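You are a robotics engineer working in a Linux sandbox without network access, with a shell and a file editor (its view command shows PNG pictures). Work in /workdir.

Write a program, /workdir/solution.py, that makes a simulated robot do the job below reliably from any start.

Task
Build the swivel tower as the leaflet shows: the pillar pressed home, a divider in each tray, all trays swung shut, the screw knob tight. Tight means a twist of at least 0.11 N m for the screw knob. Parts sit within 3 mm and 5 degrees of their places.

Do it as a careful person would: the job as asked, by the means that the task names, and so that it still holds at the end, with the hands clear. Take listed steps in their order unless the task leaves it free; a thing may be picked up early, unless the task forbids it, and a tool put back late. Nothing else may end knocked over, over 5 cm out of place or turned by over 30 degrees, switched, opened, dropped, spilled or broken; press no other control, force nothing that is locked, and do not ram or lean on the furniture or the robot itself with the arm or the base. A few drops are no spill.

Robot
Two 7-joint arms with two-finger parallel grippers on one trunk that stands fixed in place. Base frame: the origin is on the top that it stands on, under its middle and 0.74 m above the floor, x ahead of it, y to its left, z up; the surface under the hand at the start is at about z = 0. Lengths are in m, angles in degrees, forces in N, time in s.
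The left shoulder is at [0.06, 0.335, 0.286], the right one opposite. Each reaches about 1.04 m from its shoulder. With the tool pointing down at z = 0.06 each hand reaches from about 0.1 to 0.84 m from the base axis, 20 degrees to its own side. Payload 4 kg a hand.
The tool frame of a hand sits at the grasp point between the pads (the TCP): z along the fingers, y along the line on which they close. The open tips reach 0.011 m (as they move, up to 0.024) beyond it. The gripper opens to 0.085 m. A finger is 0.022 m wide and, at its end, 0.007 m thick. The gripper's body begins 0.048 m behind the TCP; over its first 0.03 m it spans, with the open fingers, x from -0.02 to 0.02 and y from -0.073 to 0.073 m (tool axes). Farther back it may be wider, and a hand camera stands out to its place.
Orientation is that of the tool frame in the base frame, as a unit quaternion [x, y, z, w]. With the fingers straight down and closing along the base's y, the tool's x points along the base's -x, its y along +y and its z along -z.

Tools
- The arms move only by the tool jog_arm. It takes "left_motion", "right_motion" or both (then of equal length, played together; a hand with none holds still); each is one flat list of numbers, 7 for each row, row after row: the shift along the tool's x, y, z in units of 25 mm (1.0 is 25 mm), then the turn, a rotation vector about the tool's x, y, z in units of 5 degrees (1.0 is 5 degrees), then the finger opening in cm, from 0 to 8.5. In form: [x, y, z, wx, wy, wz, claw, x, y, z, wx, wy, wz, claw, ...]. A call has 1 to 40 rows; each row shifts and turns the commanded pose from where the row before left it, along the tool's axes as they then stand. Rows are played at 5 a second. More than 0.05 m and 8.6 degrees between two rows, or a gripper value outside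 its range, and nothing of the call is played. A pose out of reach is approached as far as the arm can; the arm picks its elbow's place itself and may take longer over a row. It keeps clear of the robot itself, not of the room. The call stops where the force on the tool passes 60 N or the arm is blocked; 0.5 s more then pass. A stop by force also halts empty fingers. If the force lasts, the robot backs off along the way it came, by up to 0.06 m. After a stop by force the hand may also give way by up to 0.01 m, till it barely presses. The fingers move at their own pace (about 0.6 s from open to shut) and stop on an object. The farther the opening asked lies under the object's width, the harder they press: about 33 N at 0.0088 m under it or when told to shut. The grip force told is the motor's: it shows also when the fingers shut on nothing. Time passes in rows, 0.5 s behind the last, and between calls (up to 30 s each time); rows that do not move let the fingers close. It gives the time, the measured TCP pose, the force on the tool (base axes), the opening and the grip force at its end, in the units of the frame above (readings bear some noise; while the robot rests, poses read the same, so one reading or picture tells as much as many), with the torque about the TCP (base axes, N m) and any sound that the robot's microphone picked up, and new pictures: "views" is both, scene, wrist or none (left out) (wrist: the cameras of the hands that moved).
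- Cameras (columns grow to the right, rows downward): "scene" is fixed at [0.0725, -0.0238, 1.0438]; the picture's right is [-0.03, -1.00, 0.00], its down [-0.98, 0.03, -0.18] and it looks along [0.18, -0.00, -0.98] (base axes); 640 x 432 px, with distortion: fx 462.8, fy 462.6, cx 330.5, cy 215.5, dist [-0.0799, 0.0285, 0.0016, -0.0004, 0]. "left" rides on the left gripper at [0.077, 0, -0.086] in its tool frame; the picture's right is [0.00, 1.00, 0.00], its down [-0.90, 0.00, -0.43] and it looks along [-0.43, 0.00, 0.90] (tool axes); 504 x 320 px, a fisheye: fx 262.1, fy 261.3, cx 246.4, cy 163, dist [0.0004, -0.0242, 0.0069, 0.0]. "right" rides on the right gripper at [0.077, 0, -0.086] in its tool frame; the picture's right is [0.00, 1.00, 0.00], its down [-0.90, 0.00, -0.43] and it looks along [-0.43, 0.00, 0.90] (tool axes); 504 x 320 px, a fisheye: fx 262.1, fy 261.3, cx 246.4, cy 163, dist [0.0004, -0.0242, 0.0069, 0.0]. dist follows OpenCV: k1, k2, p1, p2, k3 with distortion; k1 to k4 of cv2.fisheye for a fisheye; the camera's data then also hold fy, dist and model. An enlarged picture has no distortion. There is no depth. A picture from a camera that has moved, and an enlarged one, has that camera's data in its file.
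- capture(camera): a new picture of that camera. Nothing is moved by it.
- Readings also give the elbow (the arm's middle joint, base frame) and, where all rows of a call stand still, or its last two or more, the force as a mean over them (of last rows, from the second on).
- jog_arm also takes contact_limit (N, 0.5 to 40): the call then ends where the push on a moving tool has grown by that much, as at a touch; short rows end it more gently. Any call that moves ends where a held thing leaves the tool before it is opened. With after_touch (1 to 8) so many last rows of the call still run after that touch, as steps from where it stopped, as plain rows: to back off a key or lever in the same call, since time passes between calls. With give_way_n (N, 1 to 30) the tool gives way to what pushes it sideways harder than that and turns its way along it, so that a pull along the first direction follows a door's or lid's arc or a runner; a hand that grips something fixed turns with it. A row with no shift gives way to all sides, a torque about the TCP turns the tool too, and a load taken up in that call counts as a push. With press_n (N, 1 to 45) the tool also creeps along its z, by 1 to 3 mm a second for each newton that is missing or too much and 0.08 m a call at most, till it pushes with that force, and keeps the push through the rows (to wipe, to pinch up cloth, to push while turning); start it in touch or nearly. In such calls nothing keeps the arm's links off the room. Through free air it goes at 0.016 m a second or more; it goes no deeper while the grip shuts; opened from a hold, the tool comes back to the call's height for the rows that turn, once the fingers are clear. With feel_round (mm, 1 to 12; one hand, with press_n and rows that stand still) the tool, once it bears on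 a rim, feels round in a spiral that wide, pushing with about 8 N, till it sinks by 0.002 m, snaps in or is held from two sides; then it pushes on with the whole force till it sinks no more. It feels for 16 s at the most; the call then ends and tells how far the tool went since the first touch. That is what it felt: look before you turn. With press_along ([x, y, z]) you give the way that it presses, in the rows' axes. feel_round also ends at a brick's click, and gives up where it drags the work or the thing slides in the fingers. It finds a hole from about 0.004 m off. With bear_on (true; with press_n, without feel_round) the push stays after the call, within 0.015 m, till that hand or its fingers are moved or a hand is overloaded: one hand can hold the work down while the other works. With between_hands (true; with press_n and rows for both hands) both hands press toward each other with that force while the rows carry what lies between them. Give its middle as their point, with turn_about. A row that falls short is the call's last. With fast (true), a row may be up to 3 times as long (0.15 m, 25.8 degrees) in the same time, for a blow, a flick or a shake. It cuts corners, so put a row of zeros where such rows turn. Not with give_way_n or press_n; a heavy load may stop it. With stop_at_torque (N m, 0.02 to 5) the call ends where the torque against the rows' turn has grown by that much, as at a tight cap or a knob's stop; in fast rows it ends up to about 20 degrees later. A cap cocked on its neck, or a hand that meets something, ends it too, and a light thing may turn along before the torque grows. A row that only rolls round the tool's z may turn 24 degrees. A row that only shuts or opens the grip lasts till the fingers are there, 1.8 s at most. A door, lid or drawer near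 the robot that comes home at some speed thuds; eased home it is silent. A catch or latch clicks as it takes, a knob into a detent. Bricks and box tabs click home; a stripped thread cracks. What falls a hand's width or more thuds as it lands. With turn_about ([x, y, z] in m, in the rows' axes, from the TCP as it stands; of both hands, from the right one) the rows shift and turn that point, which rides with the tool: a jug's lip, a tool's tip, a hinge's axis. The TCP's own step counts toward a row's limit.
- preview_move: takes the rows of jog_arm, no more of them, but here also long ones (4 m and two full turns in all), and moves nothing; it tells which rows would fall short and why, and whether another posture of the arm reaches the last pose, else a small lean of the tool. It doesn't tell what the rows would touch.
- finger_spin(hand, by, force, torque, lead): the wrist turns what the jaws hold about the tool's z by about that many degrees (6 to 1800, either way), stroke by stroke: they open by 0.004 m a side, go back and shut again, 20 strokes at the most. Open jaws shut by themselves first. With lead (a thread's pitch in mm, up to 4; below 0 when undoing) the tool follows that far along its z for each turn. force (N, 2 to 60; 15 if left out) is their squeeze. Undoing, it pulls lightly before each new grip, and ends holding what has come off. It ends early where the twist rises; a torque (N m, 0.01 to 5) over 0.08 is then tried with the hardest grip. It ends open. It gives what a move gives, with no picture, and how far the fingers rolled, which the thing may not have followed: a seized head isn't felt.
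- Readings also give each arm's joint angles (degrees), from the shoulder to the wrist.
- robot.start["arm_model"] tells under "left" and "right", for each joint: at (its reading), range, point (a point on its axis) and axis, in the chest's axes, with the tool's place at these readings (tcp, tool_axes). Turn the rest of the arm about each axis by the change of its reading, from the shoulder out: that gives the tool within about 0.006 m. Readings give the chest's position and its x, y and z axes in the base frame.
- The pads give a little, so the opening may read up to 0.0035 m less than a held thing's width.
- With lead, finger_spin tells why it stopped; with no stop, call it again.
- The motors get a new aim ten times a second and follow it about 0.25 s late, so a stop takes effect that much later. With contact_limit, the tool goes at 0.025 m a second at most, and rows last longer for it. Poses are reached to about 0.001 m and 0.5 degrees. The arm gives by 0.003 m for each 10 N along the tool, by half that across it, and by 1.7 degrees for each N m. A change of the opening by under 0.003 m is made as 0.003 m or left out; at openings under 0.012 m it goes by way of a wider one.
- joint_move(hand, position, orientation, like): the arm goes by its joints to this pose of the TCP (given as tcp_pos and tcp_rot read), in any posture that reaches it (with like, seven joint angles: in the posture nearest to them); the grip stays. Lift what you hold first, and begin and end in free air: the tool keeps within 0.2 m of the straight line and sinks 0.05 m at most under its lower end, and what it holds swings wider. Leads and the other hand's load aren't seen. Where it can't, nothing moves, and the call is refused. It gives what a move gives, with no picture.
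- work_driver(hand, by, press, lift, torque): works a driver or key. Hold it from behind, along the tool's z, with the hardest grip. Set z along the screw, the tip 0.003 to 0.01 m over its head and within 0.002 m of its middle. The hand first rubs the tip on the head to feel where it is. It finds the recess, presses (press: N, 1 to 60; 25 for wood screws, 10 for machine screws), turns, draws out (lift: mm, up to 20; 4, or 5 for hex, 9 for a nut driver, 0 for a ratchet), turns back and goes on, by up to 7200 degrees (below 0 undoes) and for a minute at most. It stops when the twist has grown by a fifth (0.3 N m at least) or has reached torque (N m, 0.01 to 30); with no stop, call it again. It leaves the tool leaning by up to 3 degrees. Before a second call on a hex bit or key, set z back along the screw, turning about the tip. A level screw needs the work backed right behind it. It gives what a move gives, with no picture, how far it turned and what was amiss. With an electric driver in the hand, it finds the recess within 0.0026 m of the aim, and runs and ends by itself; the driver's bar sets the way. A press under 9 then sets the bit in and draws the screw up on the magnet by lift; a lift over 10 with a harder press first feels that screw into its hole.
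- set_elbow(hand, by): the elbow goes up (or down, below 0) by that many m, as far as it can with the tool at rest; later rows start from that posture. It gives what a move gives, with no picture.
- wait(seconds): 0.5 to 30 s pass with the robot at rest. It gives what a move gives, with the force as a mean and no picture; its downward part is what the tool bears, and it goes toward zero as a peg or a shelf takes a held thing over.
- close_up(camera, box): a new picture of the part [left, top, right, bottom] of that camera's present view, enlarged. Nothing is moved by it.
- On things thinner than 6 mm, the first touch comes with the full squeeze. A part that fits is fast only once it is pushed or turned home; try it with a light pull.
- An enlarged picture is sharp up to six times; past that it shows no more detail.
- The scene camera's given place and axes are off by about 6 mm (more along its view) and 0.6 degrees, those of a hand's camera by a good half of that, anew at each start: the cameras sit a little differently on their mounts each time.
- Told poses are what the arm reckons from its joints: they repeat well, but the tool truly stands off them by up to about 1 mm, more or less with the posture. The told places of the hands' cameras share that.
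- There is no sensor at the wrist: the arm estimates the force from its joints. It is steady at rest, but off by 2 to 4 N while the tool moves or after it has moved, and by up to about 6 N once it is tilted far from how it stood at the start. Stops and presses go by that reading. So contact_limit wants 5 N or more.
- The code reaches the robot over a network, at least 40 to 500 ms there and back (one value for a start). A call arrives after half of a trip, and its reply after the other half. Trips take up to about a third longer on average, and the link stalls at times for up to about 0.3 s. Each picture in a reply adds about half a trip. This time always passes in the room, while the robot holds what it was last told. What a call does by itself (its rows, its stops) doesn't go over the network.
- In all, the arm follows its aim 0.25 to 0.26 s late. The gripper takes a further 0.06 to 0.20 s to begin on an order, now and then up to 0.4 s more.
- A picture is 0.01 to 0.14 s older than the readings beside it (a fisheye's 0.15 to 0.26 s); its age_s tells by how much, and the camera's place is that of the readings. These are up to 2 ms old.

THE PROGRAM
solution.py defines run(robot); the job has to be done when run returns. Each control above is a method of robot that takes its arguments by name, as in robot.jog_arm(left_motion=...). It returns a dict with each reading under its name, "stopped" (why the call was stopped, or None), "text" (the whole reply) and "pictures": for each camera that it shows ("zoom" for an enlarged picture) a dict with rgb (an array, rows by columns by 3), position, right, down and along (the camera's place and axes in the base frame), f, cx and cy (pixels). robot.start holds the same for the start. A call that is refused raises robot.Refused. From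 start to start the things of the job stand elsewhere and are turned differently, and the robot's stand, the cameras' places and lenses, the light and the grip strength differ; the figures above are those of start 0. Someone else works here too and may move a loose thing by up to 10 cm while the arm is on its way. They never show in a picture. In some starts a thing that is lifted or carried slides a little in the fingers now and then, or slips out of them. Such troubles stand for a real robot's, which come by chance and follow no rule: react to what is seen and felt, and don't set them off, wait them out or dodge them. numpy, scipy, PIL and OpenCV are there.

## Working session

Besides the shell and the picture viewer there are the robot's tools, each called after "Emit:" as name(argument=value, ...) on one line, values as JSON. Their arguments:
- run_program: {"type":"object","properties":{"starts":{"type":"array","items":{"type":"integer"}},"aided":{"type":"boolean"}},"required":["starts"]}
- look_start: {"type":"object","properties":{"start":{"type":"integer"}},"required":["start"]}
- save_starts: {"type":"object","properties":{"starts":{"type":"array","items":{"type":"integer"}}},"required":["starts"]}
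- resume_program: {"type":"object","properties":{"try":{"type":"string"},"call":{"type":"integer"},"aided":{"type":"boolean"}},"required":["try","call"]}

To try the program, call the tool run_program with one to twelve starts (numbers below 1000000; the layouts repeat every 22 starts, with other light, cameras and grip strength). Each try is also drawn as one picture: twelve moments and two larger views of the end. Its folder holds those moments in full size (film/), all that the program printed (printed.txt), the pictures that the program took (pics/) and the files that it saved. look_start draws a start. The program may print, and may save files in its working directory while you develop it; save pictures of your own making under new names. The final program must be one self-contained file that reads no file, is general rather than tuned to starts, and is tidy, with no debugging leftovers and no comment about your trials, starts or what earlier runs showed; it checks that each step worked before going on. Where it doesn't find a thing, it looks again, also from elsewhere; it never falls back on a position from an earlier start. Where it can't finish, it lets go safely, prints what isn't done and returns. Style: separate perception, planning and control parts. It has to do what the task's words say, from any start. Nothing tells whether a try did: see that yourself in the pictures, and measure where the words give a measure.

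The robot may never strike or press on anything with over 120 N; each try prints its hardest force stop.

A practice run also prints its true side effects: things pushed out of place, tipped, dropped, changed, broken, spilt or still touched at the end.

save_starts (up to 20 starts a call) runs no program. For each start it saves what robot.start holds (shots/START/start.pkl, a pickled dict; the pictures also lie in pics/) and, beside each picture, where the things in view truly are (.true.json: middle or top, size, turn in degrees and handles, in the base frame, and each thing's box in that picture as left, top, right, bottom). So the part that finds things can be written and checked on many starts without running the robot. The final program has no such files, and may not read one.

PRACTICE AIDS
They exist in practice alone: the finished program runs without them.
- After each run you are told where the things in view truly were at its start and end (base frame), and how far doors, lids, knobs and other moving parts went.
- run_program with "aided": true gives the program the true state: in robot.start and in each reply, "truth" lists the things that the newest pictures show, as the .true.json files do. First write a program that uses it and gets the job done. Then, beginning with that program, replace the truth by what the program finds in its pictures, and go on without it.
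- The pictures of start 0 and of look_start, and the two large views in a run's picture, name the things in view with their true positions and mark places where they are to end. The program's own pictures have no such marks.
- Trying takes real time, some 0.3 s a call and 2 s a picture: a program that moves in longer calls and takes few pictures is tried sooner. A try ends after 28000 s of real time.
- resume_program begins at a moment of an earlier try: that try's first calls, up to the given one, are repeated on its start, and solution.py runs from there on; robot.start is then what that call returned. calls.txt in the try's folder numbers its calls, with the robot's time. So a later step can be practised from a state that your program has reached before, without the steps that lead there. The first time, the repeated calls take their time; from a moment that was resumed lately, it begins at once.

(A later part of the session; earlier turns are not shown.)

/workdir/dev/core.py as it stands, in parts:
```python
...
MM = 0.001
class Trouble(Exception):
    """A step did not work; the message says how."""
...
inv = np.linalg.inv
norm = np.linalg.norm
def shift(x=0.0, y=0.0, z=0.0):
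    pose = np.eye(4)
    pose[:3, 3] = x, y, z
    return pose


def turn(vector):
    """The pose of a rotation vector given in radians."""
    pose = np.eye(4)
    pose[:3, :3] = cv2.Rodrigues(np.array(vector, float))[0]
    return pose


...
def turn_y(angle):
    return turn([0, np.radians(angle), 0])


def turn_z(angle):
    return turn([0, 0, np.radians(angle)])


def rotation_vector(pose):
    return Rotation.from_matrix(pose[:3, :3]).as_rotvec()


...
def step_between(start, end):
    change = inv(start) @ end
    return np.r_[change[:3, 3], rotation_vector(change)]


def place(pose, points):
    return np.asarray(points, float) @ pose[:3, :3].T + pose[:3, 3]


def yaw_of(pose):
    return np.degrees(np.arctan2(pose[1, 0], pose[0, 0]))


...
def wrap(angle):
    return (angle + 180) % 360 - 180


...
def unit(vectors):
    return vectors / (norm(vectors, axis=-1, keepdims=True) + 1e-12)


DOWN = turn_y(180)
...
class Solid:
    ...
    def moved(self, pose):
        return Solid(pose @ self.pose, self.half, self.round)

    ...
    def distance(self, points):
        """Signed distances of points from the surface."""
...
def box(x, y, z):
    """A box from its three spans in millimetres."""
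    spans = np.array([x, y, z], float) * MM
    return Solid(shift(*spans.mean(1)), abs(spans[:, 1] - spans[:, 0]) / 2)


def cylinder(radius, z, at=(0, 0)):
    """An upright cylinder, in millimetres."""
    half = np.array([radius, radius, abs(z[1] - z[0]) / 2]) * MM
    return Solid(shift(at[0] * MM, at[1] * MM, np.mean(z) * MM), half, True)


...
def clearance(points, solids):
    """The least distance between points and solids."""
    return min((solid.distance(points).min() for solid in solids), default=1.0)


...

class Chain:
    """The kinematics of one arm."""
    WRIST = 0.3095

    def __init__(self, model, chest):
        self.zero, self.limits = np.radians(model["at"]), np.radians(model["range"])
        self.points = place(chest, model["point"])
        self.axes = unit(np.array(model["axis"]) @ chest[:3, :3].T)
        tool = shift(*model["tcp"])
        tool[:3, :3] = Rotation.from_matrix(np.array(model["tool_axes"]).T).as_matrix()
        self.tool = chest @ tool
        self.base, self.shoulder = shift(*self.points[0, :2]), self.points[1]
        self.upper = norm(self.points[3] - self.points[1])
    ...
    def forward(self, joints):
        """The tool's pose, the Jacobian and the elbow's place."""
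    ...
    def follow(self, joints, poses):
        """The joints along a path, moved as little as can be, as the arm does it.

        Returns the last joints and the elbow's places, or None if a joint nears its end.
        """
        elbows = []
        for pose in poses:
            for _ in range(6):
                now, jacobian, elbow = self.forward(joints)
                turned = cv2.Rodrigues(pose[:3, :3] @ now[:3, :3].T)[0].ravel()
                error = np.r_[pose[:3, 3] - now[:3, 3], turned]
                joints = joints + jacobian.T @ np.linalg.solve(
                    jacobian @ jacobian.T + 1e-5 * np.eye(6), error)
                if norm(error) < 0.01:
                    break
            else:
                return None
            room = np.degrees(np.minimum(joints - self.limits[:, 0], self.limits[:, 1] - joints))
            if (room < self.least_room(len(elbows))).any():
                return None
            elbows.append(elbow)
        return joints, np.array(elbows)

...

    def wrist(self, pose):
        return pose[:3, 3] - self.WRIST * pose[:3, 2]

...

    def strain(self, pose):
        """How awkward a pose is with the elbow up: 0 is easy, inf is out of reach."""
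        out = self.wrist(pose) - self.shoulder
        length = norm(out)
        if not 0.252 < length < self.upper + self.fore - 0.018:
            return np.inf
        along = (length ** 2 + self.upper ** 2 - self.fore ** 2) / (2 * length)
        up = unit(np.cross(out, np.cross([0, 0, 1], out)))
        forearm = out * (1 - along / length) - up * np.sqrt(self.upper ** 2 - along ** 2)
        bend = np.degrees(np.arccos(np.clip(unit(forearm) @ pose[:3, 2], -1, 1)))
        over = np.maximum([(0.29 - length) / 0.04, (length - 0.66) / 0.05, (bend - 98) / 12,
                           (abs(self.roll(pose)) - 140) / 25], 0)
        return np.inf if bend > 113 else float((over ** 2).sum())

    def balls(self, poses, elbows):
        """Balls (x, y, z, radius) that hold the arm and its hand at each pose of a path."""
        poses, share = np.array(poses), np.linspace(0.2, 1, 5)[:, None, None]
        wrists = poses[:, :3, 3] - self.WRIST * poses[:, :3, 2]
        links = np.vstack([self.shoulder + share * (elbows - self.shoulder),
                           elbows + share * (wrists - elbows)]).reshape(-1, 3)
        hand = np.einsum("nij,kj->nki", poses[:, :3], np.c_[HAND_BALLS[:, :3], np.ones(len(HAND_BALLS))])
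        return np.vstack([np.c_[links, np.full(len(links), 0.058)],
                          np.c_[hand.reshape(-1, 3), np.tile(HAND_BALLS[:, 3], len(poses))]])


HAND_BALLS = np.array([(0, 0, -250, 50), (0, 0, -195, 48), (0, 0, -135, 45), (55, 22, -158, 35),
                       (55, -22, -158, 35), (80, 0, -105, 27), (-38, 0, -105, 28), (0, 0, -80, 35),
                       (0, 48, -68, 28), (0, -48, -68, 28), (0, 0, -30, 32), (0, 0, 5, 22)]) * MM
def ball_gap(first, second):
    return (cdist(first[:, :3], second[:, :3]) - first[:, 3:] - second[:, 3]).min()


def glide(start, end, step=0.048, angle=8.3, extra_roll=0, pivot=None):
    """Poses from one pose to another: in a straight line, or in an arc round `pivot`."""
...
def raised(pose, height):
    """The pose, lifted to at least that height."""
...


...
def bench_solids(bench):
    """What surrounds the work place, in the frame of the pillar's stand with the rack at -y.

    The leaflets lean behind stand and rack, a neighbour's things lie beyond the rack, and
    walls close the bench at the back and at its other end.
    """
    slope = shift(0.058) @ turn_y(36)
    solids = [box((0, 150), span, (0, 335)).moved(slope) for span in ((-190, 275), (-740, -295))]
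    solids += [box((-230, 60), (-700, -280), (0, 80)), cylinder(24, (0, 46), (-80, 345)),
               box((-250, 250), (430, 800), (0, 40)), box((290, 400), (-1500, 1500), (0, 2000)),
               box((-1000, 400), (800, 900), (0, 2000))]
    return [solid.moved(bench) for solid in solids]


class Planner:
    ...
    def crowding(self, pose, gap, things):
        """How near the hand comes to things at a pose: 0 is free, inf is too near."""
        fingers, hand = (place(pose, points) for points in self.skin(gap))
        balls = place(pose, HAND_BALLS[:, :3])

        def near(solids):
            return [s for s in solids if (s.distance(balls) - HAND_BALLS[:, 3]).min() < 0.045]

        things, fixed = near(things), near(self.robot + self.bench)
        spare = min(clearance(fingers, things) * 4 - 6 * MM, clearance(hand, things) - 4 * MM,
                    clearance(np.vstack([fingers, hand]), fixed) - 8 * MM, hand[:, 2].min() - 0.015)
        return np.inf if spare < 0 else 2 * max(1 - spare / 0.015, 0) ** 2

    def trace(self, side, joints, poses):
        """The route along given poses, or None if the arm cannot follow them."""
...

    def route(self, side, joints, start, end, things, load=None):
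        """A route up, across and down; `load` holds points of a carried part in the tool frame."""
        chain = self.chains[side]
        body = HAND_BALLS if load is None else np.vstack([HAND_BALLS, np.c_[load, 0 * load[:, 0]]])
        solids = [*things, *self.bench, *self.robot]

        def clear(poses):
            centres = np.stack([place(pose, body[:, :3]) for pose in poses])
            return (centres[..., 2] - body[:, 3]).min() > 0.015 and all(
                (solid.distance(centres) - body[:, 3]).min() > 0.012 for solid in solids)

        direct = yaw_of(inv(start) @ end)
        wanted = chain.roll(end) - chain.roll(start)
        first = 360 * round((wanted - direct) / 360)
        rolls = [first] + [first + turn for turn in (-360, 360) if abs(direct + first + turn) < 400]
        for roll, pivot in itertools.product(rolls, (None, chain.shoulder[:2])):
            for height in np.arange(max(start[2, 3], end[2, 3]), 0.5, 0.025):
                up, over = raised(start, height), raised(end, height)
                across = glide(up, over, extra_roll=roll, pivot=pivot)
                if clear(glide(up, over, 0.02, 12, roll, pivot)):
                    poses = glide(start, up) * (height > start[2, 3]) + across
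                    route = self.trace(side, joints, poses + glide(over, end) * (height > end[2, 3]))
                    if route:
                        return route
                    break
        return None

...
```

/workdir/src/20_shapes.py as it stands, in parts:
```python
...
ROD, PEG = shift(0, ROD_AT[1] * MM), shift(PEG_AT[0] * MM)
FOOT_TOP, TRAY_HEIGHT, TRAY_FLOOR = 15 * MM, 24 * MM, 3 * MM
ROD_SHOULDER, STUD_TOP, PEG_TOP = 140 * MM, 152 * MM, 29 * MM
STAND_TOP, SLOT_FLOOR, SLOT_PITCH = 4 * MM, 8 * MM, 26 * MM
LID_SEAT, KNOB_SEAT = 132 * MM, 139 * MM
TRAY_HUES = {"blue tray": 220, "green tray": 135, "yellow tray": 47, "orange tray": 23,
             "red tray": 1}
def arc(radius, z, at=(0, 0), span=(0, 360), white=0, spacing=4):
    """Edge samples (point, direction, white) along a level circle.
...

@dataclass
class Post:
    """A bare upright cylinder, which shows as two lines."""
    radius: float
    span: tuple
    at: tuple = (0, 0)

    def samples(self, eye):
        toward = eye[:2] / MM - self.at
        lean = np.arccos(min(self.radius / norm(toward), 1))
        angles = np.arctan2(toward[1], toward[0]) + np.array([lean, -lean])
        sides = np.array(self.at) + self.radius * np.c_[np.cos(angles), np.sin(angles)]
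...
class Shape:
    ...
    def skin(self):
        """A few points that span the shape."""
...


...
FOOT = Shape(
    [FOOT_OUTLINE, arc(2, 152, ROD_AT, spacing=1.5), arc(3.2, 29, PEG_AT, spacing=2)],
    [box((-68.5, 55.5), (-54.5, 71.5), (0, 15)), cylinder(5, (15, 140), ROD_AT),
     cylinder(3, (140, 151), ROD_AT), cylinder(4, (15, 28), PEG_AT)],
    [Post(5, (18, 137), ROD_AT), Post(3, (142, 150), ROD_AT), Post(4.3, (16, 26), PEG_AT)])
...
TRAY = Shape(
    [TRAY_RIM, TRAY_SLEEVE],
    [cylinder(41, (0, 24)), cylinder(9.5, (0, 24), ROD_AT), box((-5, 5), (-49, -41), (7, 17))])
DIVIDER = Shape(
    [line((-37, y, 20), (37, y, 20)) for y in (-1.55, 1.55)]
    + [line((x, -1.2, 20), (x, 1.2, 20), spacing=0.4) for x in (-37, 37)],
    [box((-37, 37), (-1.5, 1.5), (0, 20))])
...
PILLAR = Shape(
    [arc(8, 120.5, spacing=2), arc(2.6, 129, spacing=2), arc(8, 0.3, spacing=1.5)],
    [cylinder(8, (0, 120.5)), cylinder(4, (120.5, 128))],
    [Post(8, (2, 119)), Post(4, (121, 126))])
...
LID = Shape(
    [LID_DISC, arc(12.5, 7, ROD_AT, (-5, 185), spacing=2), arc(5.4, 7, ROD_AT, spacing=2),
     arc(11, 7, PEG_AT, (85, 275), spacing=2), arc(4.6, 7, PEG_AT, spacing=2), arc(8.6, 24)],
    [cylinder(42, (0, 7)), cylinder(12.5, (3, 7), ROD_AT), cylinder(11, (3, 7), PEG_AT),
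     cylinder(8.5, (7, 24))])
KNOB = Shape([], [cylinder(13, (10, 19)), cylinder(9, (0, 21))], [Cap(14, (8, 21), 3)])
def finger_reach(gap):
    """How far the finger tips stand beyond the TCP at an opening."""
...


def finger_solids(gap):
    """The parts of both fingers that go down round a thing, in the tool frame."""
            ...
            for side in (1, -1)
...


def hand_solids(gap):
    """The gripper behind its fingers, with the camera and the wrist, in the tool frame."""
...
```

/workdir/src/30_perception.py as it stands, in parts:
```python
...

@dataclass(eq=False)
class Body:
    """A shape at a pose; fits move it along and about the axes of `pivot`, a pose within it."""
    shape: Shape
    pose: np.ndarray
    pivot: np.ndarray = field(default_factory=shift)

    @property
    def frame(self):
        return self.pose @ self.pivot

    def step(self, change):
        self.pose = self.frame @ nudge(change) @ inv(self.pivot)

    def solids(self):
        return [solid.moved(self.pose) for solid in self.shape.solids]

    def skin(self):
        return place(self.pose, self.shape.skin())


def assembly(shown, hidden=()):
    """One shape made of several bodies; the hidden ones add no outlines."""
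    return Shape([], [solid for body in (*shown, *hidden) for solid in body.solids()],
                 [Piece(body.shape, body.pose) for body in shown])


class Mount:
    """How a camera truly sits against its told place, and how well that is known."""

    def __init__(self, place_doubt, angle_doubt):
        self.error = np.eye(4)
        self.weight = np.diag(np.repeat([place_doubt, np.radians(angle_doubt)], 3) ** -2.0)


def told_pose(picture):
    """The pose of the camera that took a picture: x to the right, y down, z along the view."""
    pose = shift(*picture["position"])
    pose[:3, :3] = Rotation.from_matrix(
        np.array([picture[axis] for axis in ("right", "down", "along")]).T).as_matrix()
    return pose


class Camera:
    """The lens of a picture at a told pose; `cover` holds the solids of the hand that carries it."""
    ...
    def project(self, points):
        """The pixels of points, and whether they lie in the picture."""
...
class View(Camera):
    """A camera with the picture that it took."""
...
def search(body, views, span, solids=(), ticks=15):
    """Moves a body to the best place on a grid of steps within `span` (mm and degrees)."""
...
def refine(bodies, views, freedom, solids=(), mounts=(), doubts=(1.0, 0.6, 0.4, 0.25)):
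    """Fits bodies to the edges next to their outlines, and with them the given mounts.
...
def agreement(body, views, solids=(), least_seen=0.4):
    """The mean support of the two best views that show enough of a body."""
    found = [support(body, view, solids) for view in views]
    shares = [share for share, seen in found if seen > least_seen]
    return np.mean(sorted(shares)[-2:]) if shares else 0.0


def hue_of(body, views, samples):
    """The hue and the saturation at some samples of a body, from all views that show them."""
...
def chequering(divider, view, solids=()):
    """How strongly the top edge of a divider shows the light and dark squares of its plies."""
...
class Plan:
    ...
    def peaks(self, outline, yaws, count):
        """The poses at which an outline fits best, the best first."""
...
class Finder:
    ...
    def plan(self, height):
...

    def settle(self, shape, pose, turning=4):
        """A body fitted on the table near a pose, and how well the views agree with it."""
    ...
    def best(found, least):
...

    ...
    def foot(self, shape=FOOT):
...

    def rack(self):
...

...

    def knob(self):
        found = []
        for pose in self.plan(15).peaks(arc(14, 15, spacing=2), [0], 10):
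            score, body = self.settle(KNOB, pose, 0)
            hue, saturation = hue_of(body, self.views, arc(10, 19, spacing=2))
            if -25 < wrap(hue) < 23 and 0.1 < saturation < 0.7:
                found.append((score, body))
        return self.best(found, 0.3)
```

View /workdir/dev/v.png

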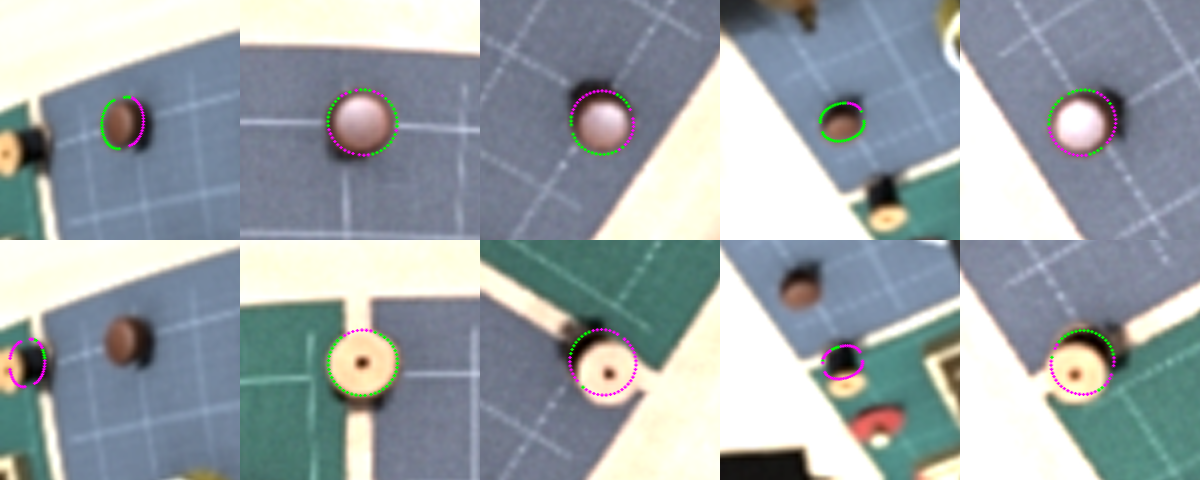

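```bash
cd /workdir && python3 - <<'E'
P='src/30_perception.py'; L='src/40_planning.py'
s=open(P).read()
a=s.index('    def knob(self):')
s=s[:a]+'''    def knob(self):
        found = []
        for pose in self.plan(15).peaks(arc(14, 15, spacing=2), [0], 10):
            score, body = self.settle(KNOB, pose, 0)
            hue, saturation = hue_of(body, self.views, arc(10, 19, spacing=2))
            if 0.1 < saturation < 0.7:
                found.append((score * np.exp(-(wrap(hue - 5) / 24) ** 4), body))
        return self.best(found, 0.3)


class Scene:
    """Where the things of the job are: loose ones on the table, built ones on the foot."""

    def __init__(self):
        self.foot = None      # the pose of the tower
        self.fixed = {}       # the stand and the rack
        self.loose = {}
        self.built = {}       # with poses in the tower's frame, in the order of building

    def tower(self, but=None):
        """The foot with what is built on it, as one body."""
        parts = [body for name, body in self.built.items() if name != but]
        layers = [body for body in parts if body.shape in (TRAY, LID)]
        shown = [Body(FOOT, shift()), *(body for body in parts if body.shape is PILLAR), *layers[-1:]]
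        return Body(assembly(shown, [body for body in parts if body not in shown]), self.foot)

    def on_table(self, but=None):
        """The solids of all that is not in the tower."""
        bodies = [body for name, body in {**self.fixed, **self.loose}.items() if name != but]
        return [solid for body in bodies for solid in body.solids()]

    def solids(self, but=None, but_built=None):
        tower = [] if self.foot is None else self.tower(but_built).solids()
        return self.on_table(but) + tower

    def top_tray(self):
        return [name for name, body in self.built.items() if body.shape is TRAY][-1]

    def set_rack(self, rack, names):
        """Notes the rack, with its y toward the stand, and the named dividers in its slots."""
        toward = place(inv(rack.pose), self.fixed["stand"].pose[:3, 3])
        rack.pose = rack.pose @ turn_z(0 if toward[1] > 0 else 180)
        self.fixed["rack"] = rack
        for slot, name in enumerate(names):
            self.loose[name] = Body(DIVIDER, rack.pose @ shift(0, (2 - slot) * SLOT_PITCH, SLOT_FLOOR))

    def bench(self):
        """The frame of the work place: at the stand, and turned like the rack."""
        return shift(*self.fixed["stand"].pose[:3, 3]) @ turn_z(yaw_of(self.fixed["rack"].pose))


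def fit_on_table(body, views, solids, span=6, turning=4):
    """Fits a body that stands level within `span` mm of its pose; gives the views' agreement."""
    search(body, views, (span, span, 0, 0, 0, turning), solids, ticks=13)
    refine([body], views, (3, 3, 0.5, 0.2, 0.2, turning), solids)
    return agreement(body, views, solids, 0.12)


def fit_divider(body, views, solids):
    """Fits a divider that stands in a slot; gives how plainly it shows."""
    search(body, views, (0, 4, 0, 0, 0, 3), solids, ticks=21)
    search(body, views, (5, 0, 0, 0, 0, 0), solids, ticks=41)
    refine([body], views, (2, 2, 0.3, 0, 0, 2), solids, doubts=(0.4, 0.3, 0.2))
    return max(chequering(body, view, solids) for view in views)


def fit_in_hand(body, views, solids):
    """Fits a part whose pivot lies between the pads, where it may have slid and swung."""
    search(body, views, (0, 1.5, 0, 0, 0, 3), solids, ticks=9)
    search(body, views, (5, 0, 3, 0, 6, 0), solids, ticks=17)
    refine([body], views, (2, 0.8, 1.5, 1, 2.5, 2), solids, doubts=(1.0, 0.7, 0.5, 0.3, 0.2))
    return agreement(body, views, solids, 0.08)
'''
s=s.replace("Body(FOOT, shift()), *(body","Body(FOOT, shift()), *(body")
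s=s.replace('''    """The mean support of the two best views that show enough of a body."""''','''    """The mean support of the three best views that show enough of a body."""''').replace("sorted(shares)[-2:]","sorted(shares)[-3:]")
open(P,'w').write(s)
S='src/20_shapes.py'; s=open(S).read(); s=s.replace('@dataclass\nclass Shape:','@dataclass(eq=False)\nclass Shape:'); open(S,'w').write(s)

s=open(L).read()
a=s.index('@dataclass\nclass Kind:'); b=s.index('class Chain:')
s=s[:a]+'''@dataclass(eq=False)
class Kind:
    """A kind of part: its shape and the ways to hold it."""
    shape: Shape
    width: float             # the opening that holds it
    opening: float           # the opening that goes round it
    grips: list              # (tool pose in the part's frame, cost)
    turns: tuple = (0,)      # turns about its z that leave it the same
    stands: bool = True      # whether it can be set down on the table
    spins: bool = False      # whether the tool must lie along its axis to fit it


@dataclass
class Step:
    """A step of the leaflet: a part, its seat in the tower, and the height where it enters."""
    name: str
    kind: Kind
    seat: np.ndarray
    entry: float

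    @property
    def lift(self):
        """How far above its seat the part is clear of the tower."""
        return self.entry - self.seat[2, 3] + 7 * MM


def grip(point, yaw, lean, depth, width):
    """A tool pose whose pads close on `point` (mm), the tips `depth` mm beyond it."""
    return (shift(*np.array(point) * MM) @ turn_z(yaw) @ turn_y(lean)
            @ shift(z=finger_reach(width) - depth * MM) @ DOWN)


def round_grips(height, depth, width, leans):
    """Grips from all sides on something round that stands on the part's axis."""
    return [(grip((0, 0, height), yaw, lean, depth, width), abs(lean) / 25)
            for yaw in range(0, 360, 15) for lean in leans]


def wall_grips():
    """Grips on a tray's wall, between its sleeve, ribs and handle."""
    return [(turn_z(angle - 90) @ grip((0, 39.4, 17), yaw, lean, 7, 4.5 * MM), abs(lean) / 25)
            for angle in (-62, -45, -30, 32, 50, 130, 148, 210, 225, 242)
            for yaw in (0, 180) for lean in (0, 12, -12, 24, -24, 35, -35)]


def divider_grips():
    """Grips on a divider's top edge; those that lean keep the knuckles off the rod."""
    ways = ((0, 11.5, 0), (16, 11.5, 6), (13, 11.8, 12), (10, 12.7, 17), (6, 14, 24), (0, 15, 30))
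    return [(grip((side * offset, 0, height), yaw, side * yaw_sign * lean, 0, 3 * MM),
             lean / 40 + offset / 40)
            for offset, height, lean in ways for side in (1, -1)
            for yaw, yaw_sign in ((0, 1), (180, -1))]


ANY_TURN = tuple(range(0, 360, 15))
PILLAR_KIND = Kind(PILLAR, 16 * MM, 40 * MM, round_grips(103, 12, 16 * MM, (0, 15, -15, 28, -28)),
                   ANY_TURN, stands=False)
TRAY_KIND = Kind(TRAY, 4.5 * MM, 18 * MM, wall_grips())
DIVIDER_KIND = Kind(DIVIDER, 3 * MM, 14 * MM, divider_grips(), (0, 180), stands=False)
LID_KIND = Kind(LID, 17 * MM, 36 * MM, round_grips(18, 8, 17 * MM, (0,))
                + round_grips(19, 4, 17 * MM, (18, -18, 32, -32)))
KNOB_KIND = Kind(KNOB, 28 * MM, 44 * MM, round_grips(15, 7, 28 * MM, (0,))
                 + round_grips(15, 5, 28 * MM, (18, -18, 33, -33, 45, -45)), ANY_TURN, spins=True)


def leaflet():
    """The steps of the leaflet, in their order."""
    steps = [Step("pillar", PILLAR_KIND, PEG @ shift(z=FOOT_TOP), PEG_TOP)]
    for level, tray in enumerate(TRAY_HUES):
        base = FOOT_TOP + level * TRAY_HEIGHT
        steps += [Step(tray, TRAY_KIND, shift(z=base), STUD_TOP),
                  Step(f"divider of the {tray}", DIVIDER_KIND, shift(z=base + TRAY_FLOOR),
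                       base + TRAY_HEIGHT)]
    return steps + [Step("lid", LID_KIND, shift(z=LID_SEAT), STUD_TOP),
                    Step("knob", KNOB_KIND, ROD @ shift(z=KNOB_SEAT), STUD_TOP)]


'''+s[b:]
s=s.replace('''    WRIST = 0.3095
''','''    WRIST = 0.3095
    LEAST_ROOM = np.radians([5, 4, 5, 3, 5, 3, 6])    # what each joint keeps from its ends
''')
a=s.index('        elbows = []\n'); b=s.index('    def wrist(self, pose):')
s=s[:a]+'''        least, elbows = np.minimum(self.LEAST_ROOM, self.room(joints) - 0.01), []
        for pose in poses:
            for _ in range(6):
                now, jacobian, elbow = self.forward(joints)
                turned = cv2.Rodrigues(pose[:3, :3] @ now[:3, :3].T)[0].ravel()
                error = np.r_[pose[:3, 3] - now[:3, 3], turned]
                joints = joints + jacobian.T @ np.linalg.solve(
                    jacobian @ jacobian.T + 1e-5 * np.eye(6), error)
                if norm(error) < 0.01:
                    break
            if norm(error) >= 0.01 or (self.room(joints) < least).any():
                return None
            elbows.append(elbow)
        return joints, np.array(elbows)

    def room(self, joints):
        return np.minimum(joints - self.limits[:, 0], self.limits[:, 1] - joints)

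'''+s[b:]
s=s.replace('''    def strain(self, pose):''','''    def upright(self, point, roll):
        """The pose that points straight down at a point with the given roll."""
        pose = shift(*point) @ DOWN
        return pose @ turn_z(roll - self.roll(pose))

    def swivel(self, pose, elbow):
        """How far the elbow has swung from its highest place."""
        out = unit(self.wrist(pose) - self.shoulder)
        side = unit(np.cross([0, 0, 1], out))
        arm = elbow - self.shoulder
        return abs(np.degrees(np.arctan2(arm @ side, arm @ np.cross(out, side))))

    def strain(self, pose):''')
s=s.replace('''        hand = np.einsum("nij,kj->nki", poses[:, :3], np.c_[HAND_BALLS[:, :3], np.ones(len(HAND_BALLS))])
''','''        hand = np.vstack([place(pose, HAND_BALLS[:, :3]) for pose in poses])
''').replace("np.c_[hand.reshape(-1, 3), np.tile","np.c_[hand, np.tile")
s=s.replace("box((-230, 60), (-700, -280), (0, 80)), cylinder","box((-230, 60), (-700, -280), (0, 80)), box((-280, 60), (-280, -245), (0, 46)),\n               cylinder")
s=s.replace("cylinder(24, (0, 46), (-80, 345)),\n               box((-250, 250), (430, 800), (0, 40)), box((290, 400), (-1500, 1500), (0, 2000)),\n               box(","cylinder(24, (0, 46), (-80, 345)), box((-250, 250), (430, 800), (0, 40)),\n               box((290, 400), (-1500, 1500), (0, 2000)), box(")
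s=s.replace("2 * max(1 - spare / 0.015, 0) ** 2","1.5 * max(1 - spare / 0.012, 0) ** 2")
a=s.index('    def route(self, side')
s=s[:a]+'''    def route(self, side, joints, start, end, things, load=()):
        """A route up, across and down; `load` holds points of a carried part in the tool frame."""
        chain = self.chains[side]
        body = np.vstack([HAND_BALLS, *(np.r_[point, 0] for point in load)])
        fixed = self.bench + self.robot

        def gaps(poses, solids):
            centres = np.stack([place(pose, body[:, :3]) for pose in poses])
            return np.array([(solid.distance(centres) - body[:, 3]).min() for solid in solids])

        least = np.r_[np.minimum(gaps([start, end], fixed) - 4 * MM, 0.015), [0.015] * len(things)]
        direct = yaw_of(inv(start) @ end)
        first = 360 * round((chain.roll(end) - chain.roll(start) - direct) / 360)
        rolls = [first] + [first + more for more in (-360, 360) if abs(direct + first + more) < 400]
        for roll, pivot in itertools.product(rolls, (None, chain.shoulder[:2])):
            for height in np.arange(max(start[2, 3], end[2, 3]), 0.5, 0.02):
                up, over = raised(start, height), raised(end, height)
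                if (gaps([up, *glide(up, over, 0.02, 12, roll, pivot)], fixed + things) > least).all():
                    poses = (glide(start, up) * int(height > start[2, 3])
                             + glide(up, over, extra_roll=roll, pivot=pivot)
                             + glide(over, end) * int(height > end[2, 3]))
                    route = self.trace(side, joints, poses)
                    if route:
                        return route
                    break
        return None

    def parking(self, side, joints, start, things, wanted, taken):
        """A route that leaves the room that is `wanted` and keeps out of the room that is `taken`."""
        chain, outward = self.chains[side], 1 if side == "left" else -1
        roll = np.clip(chain.roll(start), -120, 120)
        for margin, angle in itertools.product((0.07, 0.02), range(-20, 121, 20)):
            point = place(chain.base @ turn_z(outward * angle), (0.36, 0, 0.34))
            end = chain.upright(point, roll)
            if ball_gap(np.c_[place(end, HAND_BALLS[:, :3]), HAND_BALLS[:, 3]], wanted) < margin:
                continue
            route = self.route(side, joints, start, end, things)
            if (route and ball_gap(chain.balls([end], chain.forward(route.joints)[2][None]), wanted)
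                    > margin and ball_gap(route.balls, taken) > -0.01):
                return route
        return None

    def choices(self, kind, source, target, arms, grips):
        """All transfers whose two ends are in reach and clear, the cheapest first."""
        choices = []
        for (side, (_, now)), (held, cost) in itertools.product(arms.items(), grips):
            chain, pick = self.chains[side], source.pose @ held
            cost += self.effort(side, source, pick, kind.opening)
            cost += abs(chain.roll(pick) - chain.roll(now)) / 600
            for angle in kind.turns if cost < np.inf else ():
                put = target.pose @ turn_z(angle) @ held
                total = cost + self.effort(side, target, put, kind.opening)
                if total < np.inf:
                    total += abs(chain.roll(put) - chain.roll(pick)) / 600
                    choices.append(Transfer(side, held, target.pose @ turn_z(angle), total))
        return sorted(choices, key=lambda choice: choice.cost)

    def effort(self, side, site, pose, opening):
        """How hard it is for an arm to work at a pose: 0 is easy, inf is impossible."""
        strain = self.chains[side].strain(pose)
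        if strain == np.inf:
            return strain
        key = tuple(np.rint(pose[:3].ravel() * 1000).astype(int))
        if key not in site.crowding:
            site.crowding[key] = self.crowding(pose, opening, site.things)
        return strain + site.crowding[key]

    def rehearse(self, kind, source, target, choice, arms):
        """Whether the arm can make a transfer from where it is; notes the room that it needs."""
        side, (joints, pose), balls = choice.side, arms[choice.side], []
        load = place(inv(choice.grip), kind.shape.skin())
        for site, part, carried in ((source, source.pose, ()), (target, choice.target, load)):
            low = part @ choice.grip
            high = shift(z=site.above) @ low
            over = self.route(side, joints, pose, high, source.things, carried)
            dip = over and self.trace(side, over.joints, glide(high, low) + glide(low, high))
            if not dip:
                return False
            joints, pose = dip.joints, high
            balls += [over.balls, dip.balls]
        choice.balls = np.vstack(balls)
        return True

    def transfer(self, kind, source, target, arms, grips):
        """The cheapest transfer that an arm can follow, or None."""
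        choices, tried = self.choices(kind, source, target, arms, grips), []
        for choice in choices:
            pick = source.pose @ choice.grip
            alike = sum(side == choice.side and norm(pose - pick) < 0.3 for side, pose in tried)
            if alike < 2 and len(tried) < 16:
                if self.rehearse(kind, source, target, choice, arms):
                    return choice
                tried.append((choice.side, pick))
        return None

    def relay(self, kind, source, target, arms, grips, bench):
        """A transfer to a free spot on the table from which another leads to the target."""
        spots = [bench @ shift(x, y) for x in np.arange(-0.27, -0.04, 0.045)
                 for y in np.arange(-0.18, 0.28, 0.05)]
        ring = arc(np.ptp(kind.shape.skin()[:, :2], axis=0).max() / 2 / MM + 10, 10, spacing=10)
        spots = [spot for spot in spots if clearance(place(spot, np.vstack([ring, ring / 2])[:, :3]),
                                                     source.things + self.robot) > 0.012]

        def ease(spot):
            return sum(min(chain.strain(chain.upright(place(spot, (0, 0, 0.03)), 0)), 3)
                       for chain in self.chains.values())

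        ways = []
        for spot in sorted(spots, key=ease)[:5]:
            for angle in (0, 90, 180, 270) if kind.turns == (0,) else (0,):
                stop = Site(spot @ turn_z(angle), source.things, self.HOVER)
                first = self.choices(kind, source, stop, arms, kind.grips)
                second = first and self.choices(kind, stop, target, arms, grips)
                if second:
                    ways.append((first[0].cost + second[0].cost, stop))
        for cost, stop in sorted(ways, key=lambda way: way[0]):
            choice = self.transfer(kind, source, stop, arms, kind.grips)
            if choice:
                return cost, choice
        return np.inf, None
'''
s=s.replace('''@dataclass
class Transfer:''','''@dataclass
class Site:
    """Where a part is taken or put, what stands round it, and from how far above it is reached."""
    pose: np.ndarray
    things: list
    above: float
    crowding: dict = field(default_factory=dict)


@dataclass
class Transfer:''')
open(L,'w').write(s)
E
cat > src/50_control.py <<'E'


# ======================================================================================
# Control
# ======================================================================================

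class Arm:
    """One arm with its gripper and its camera."""
    WIDE, TOUCH = 85 * MM, 7

    def __init__(self, robot, side):
        self.robot, self.side = robot, side
        start = robot.start
        chest = shift(*start["chest position"])
        chest[:3, :3] = np.array(start["chest axes"]).T
        self.chain = Chain(start["arm_model"][side], chest)
        self.read(start)
        self.aim, self.claw = self.pose, self.WIDE
        self.lens, self.mount = start["pictures"][side], Mount(3.5 * MM, 0.35)
        self.eye = inv(self.pose) @ told_pose(self.lens)

    def read(self, reply):
        side = self.side
        self.pose = shift(*reply[f"{side}_tcp_pos"])
        self.pose[:3, :3] = Rotation.from_quat(reply[f"{side}_tcp_rot"]).as_matrix()
        self.joints, self.gap = np.radians(reply[f"{side}_joint angles"]), reply[f"{side}_finger_gap"]
        self.elbow = np.array(reply[f"{side}_elbow"])
        return reply

    def balls(self):
        return self.chain.balls([self.pose], self.elbow[None])

    def rows(self, poses):
        """The flat list of rows that leads from the present aim through some poses."""
        steps = np.array([step_between(a, b) for a, b in zip([self.aim, *poses], poses)])
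        return np.c_[steps[:, :3] / 0.025, np.degrees(steps[:, 3:]) / 5,
                     np.full(len(poses), self.claw * 100)].ravel().tolist()

    def note(self, reply, aim):
        """Takes in the reply to rows that led to `aim`; tells why they fell short, if they did."""
        self.read(reply)
        short = reply["stopped"] or ("out of reach" if "out of reach" in reply["text"] else None)
        self.aim = self.pose if short else aim
        return short

    def play(self, poses, **options):
        """Plays rows through some poses; gives the last reply and why they fell short, if so."""
        for first in range(0, len(poses), 40):
            part = poses[first:first + 40]
            reply = self.robot.jog_arm(**{f"{self.side}_motion": self.rows(part)}, **options)
            short = self.note(reply, part[-1])
            if short:
                break
        return reply, short

    def trim(self):
        """In free air the tool rests within a step of its aim, which keeps the aim known."""
        off = np.clip(self.aim[:3, 3] - self.pose[:3, 3], -0.65 * MM, 0.65 * MM)
        twist = np.clip(rotation_vector(self.aim @ inv(self.pose)), -0.005, 0.005)
        self.aim = turn(twist) @ self.pose
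        self.aim[:3, 3] = self.pose[:3, 3] + off

    def follow(self, poses):
        """Goes through free air and comes to rest."""
        short = self.play([*poses, poses[-1]])[1]
        if short:
            raise Trouble(f"the {self.side} arm fell short: {short}")
        self.trim()

    def move(self, pose, step=0.048):
        self.follow(glide(self.aim, pose, step))

    def rise(self, height, step=0.02):
        self.move(shift(z=height) @ self.aim, step)

    def feel(self, poses):
        """Goes through poses as far as the way is free; tells whether it touched something."""
        short = self.play(poses, contact_limit=self.TOUCH)[1]
        if short and "force" not in short:
            raise Trouble(f"the {self.side} arm fell short: {short}")
        return bool(short)

    def reach(self, pose, step=5 * MM):
        return self.feel(glide(self.aim, pose, step, 2))

    def press(self, force, seconds, **options):
        """Pushes straight down with a force; gives the reply."""
        along = (-self.pose[2, :3]).tolist()
        reply = self.play([self.aim] * round(5 * seconds), press_n=force, press_along=along,
                          **options)[0]
        self.aim = self.pose
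        return reply

    def set_jaws(self, opening):
        self.claw = opening
        self.play([self.aim])

    def holds(self, kind):
        return self.claw == 0 and abs(self.gap - kind.width) < max(0.15 * kind.width, 2.2 * MM)

    def spin(self, angle, **options):
        """Turns what the jaws hold, stroke by stroke; the jaws end open."""
        reply = self.read(self.robot.finger_spin(hand=self.side, by=angle, **options))
        self.aim, self.claw = self.pose, self.gap
        return reply

    def raise_elbow(self):
        """Brings the elbow back up if it has swung far to one side."""
        if self.chain.swivel(self.pose, self.elbow) > 25:
            self.read(self.robot.set_elbow(hand=self.side, by=0.15))
            self.trim()

    def cover(self, pose):
        return [solid.moved(pose) for solid in hand_solids(self.gap) + finger_solids(self.gap)]

    def camera(self, pose):
        """The hand's camera as it would stand with the tool at a pose."""
        return Camera(self.lens, pose @ self.eye, self.mount, self.cover(pose))

    def view(self, picture):
        return View(picture, self.mount, self.cover(self.pose))

    def glance(self):
        return self.view(self.robot.capture(camera=self.side)["pictures"][self.side])

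    def close_up(self, points, margin=12):
        """An enlarged view of some points."""
        camera = self.camera(self.pose)
        pixels = np.clip(camera.project(points)[0], 0, camera.size)
        middle = (pixels.min(0) + pixels.max(0)) / 2
        half = np.maximum(np.ptp(pixels, axis=0) / 2 + margin, 42)
        corners = np.clip([middle - half, middle + half], 0, camera.size).astype(int)
        reply = self.robot.close_up(camera=self.side, box=corners.ravel().tolist())
        return self.view(reply["pictures"]["zoom"])


def follow_together(robot, paths):
    """Plays a path for each of both arms at the same time and brings them to rest."""
    count = max(len(poses) for poses in paths.values()) + 1
    paths = {arm: poses + poses[-1:] * (count - len(poses)) for arm, poses in paths.items()}
    for first in range(0, count, 40):
        parts = {arm: poses[first:first + 40] for arm, poses in paths.items()}
        reply = robot.jog_arm(**{f"{arm.side}_motion": arm.rows(part) for arm, part in parts.items()})
        if any([arm.note(reply, part[-1]) for arm, part in parts.items()]):
            return
    for arm in paths:
        arm.trim()
E
cat src/*.py > dev/core.py; python3 dev/t7.py 'range(1,11)'; python3 -c "
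import sys; sys.path.insert(0,'dev')
from util import *
from layouts import start
d=start(0); print(d.keys()); print(d['chest axes'], d['pictures']['left'].keys())
ch=Chain(d['arm_model']['left'],shift(*d['chest position'])); print(ch.roll(ch.upright((0.4,0.1,0.3),70)), np.degrees(ch.limits).round().tolist())
"; ls runs/007_start0/pics | head -5; head -5 runs/007_start0/calls.txt | cut -c1-200
```

```text
1 t 5 lid 0.6/-0[0.78, 0.31] foo 1.4/1[0.64, 0.45] rac 1.8/-0[0.64, 0.42] pil 1.1/0[0.56, 0.17] kno 1.2/0[0.59, 0.25] 
2 t 5 lid 1.1/0[0.8, 0.3] foo 2.4/0[0.65, 0.38] rac 2.7/-0[0.65, 0.47] pil 1.8/0[0.56, 0.18] kno 2.7/0[0.59, 0.32] 
3 t 5 lid 1.3/0[0.78, 0.33] foo 1.7/-0[0.73, 0.5] rac 2.4/-0[0.66, 0.44] pil 1.4/-0[0.55, 0.22] kno 2.9/-0[0.43, 0.31] 
4 t 6 gre 3.4/16[0.33, 0.09] lid 0.5/-0[0.75, 0.33] foo 0.9/1[0.64, 0.42] rac 0.4/0[0.77, 0.5] pil 0.5/0[0.55, 0.18] kno 0.5/0[0.55, 0.29] 
5 t 5 lid 0.8/0[0.78, 0.34] foo 0.9/0[0.75, 0.52] rac 5.6/-0[0.53, 0.43] pil 0.6/-0[0.62, 0.19] kno 0.2/-0[0.71, 0.36] 
6 t 6 lid 0.5/0[0.76, 0.33] foo 0.2/1[0.76, 0.48] rac 0.7/-0[0.62, 0.34] pil 0.4/-0[0.6, 0.22] kno 1.1/-0[0.66, 0.39] 
7 t 5 blu 1.6/-0[0.49] gre 2.5/0[0.47, 0.08] ora 2.0/-17[0.43, 0.19] lid 1.8/-1[0.67, 0.21] foo 1.8/-0[0.61, 0.45] rac 0.4/-0[0.57, 0.37] pil 1.0/0[0.47, 0.15] kno 4.5/0[0.41, 0.27] 
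8 t 6 lid 0.8/-0[0.78, 0.3] foo 1.0/0[0.66, 0.45] rac 0.3/-0[0.81, 0.64] pil 0.4/-0[0.62, 0.24] kno 1.7/0[0.77, 0.29] 
9 t 6 lid 0.8/-0[0.78, 0.33] foo 1.3/0[0.64, 0.46] rac 1.2/-0[0.73, 0.43] pil 0.8/0[0.53, 0.19] kno 0.7/0[0.37, 0.31] 
10 t 5 blu 2.6/0[0.49] lid 2.0/1[0.79, 0.32] foo 0.9/0[0.74, 0.5] rac 5.0/0[0.59, 0.57] pil 1.7/0[0.6, 0.19] kno 2.5/0[0.52, 0.1] 
dict_keys(['stopped', 'text', 'clock', 'left_tcp_pos', 'left_tcp_rot', 'left_wrist_force', 'left_ft_torque', 'left_finger_gap', 'left_grasp_force', 'left_joint angles', 'left_elbow', 'right_tcp_pos', 'right_tcp_rot', 'right_wrist_force', 'right_ft_torque', 'right_finger_gap', 'right_grasp_force', 'right_joint angles', 'right_elbow', 'chest position', 'chest axes', 'pictures', 'arm_model'])
[[1.0, -0.0004, 0.0], [0.0004, 1.0, 0.0], [0.0, 0.0, 1.0]] dict_keys(['position', 'right', 'down', 'along', 'f', 'cx', 'cy', 'fy', 'dist', 'model', 'age_s', 'rgb'])
69.99999999999999 [[-175.0, 175.0], [-126.0, 126.0], [-175.0, 175.0], [2.0, 145.0], [-175.0, 175.0], [-117.0, 117.0], [-175.0, 175.0]]
000_left.json
000_left.png
000_right.json
000_right.png
000_scene.json
1 3.2 s jog_arm
2 5.7 s jog_arm
3 5.9 s close_up
4 7.3 s jog_arm
5 8.5 s jog_arm
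```

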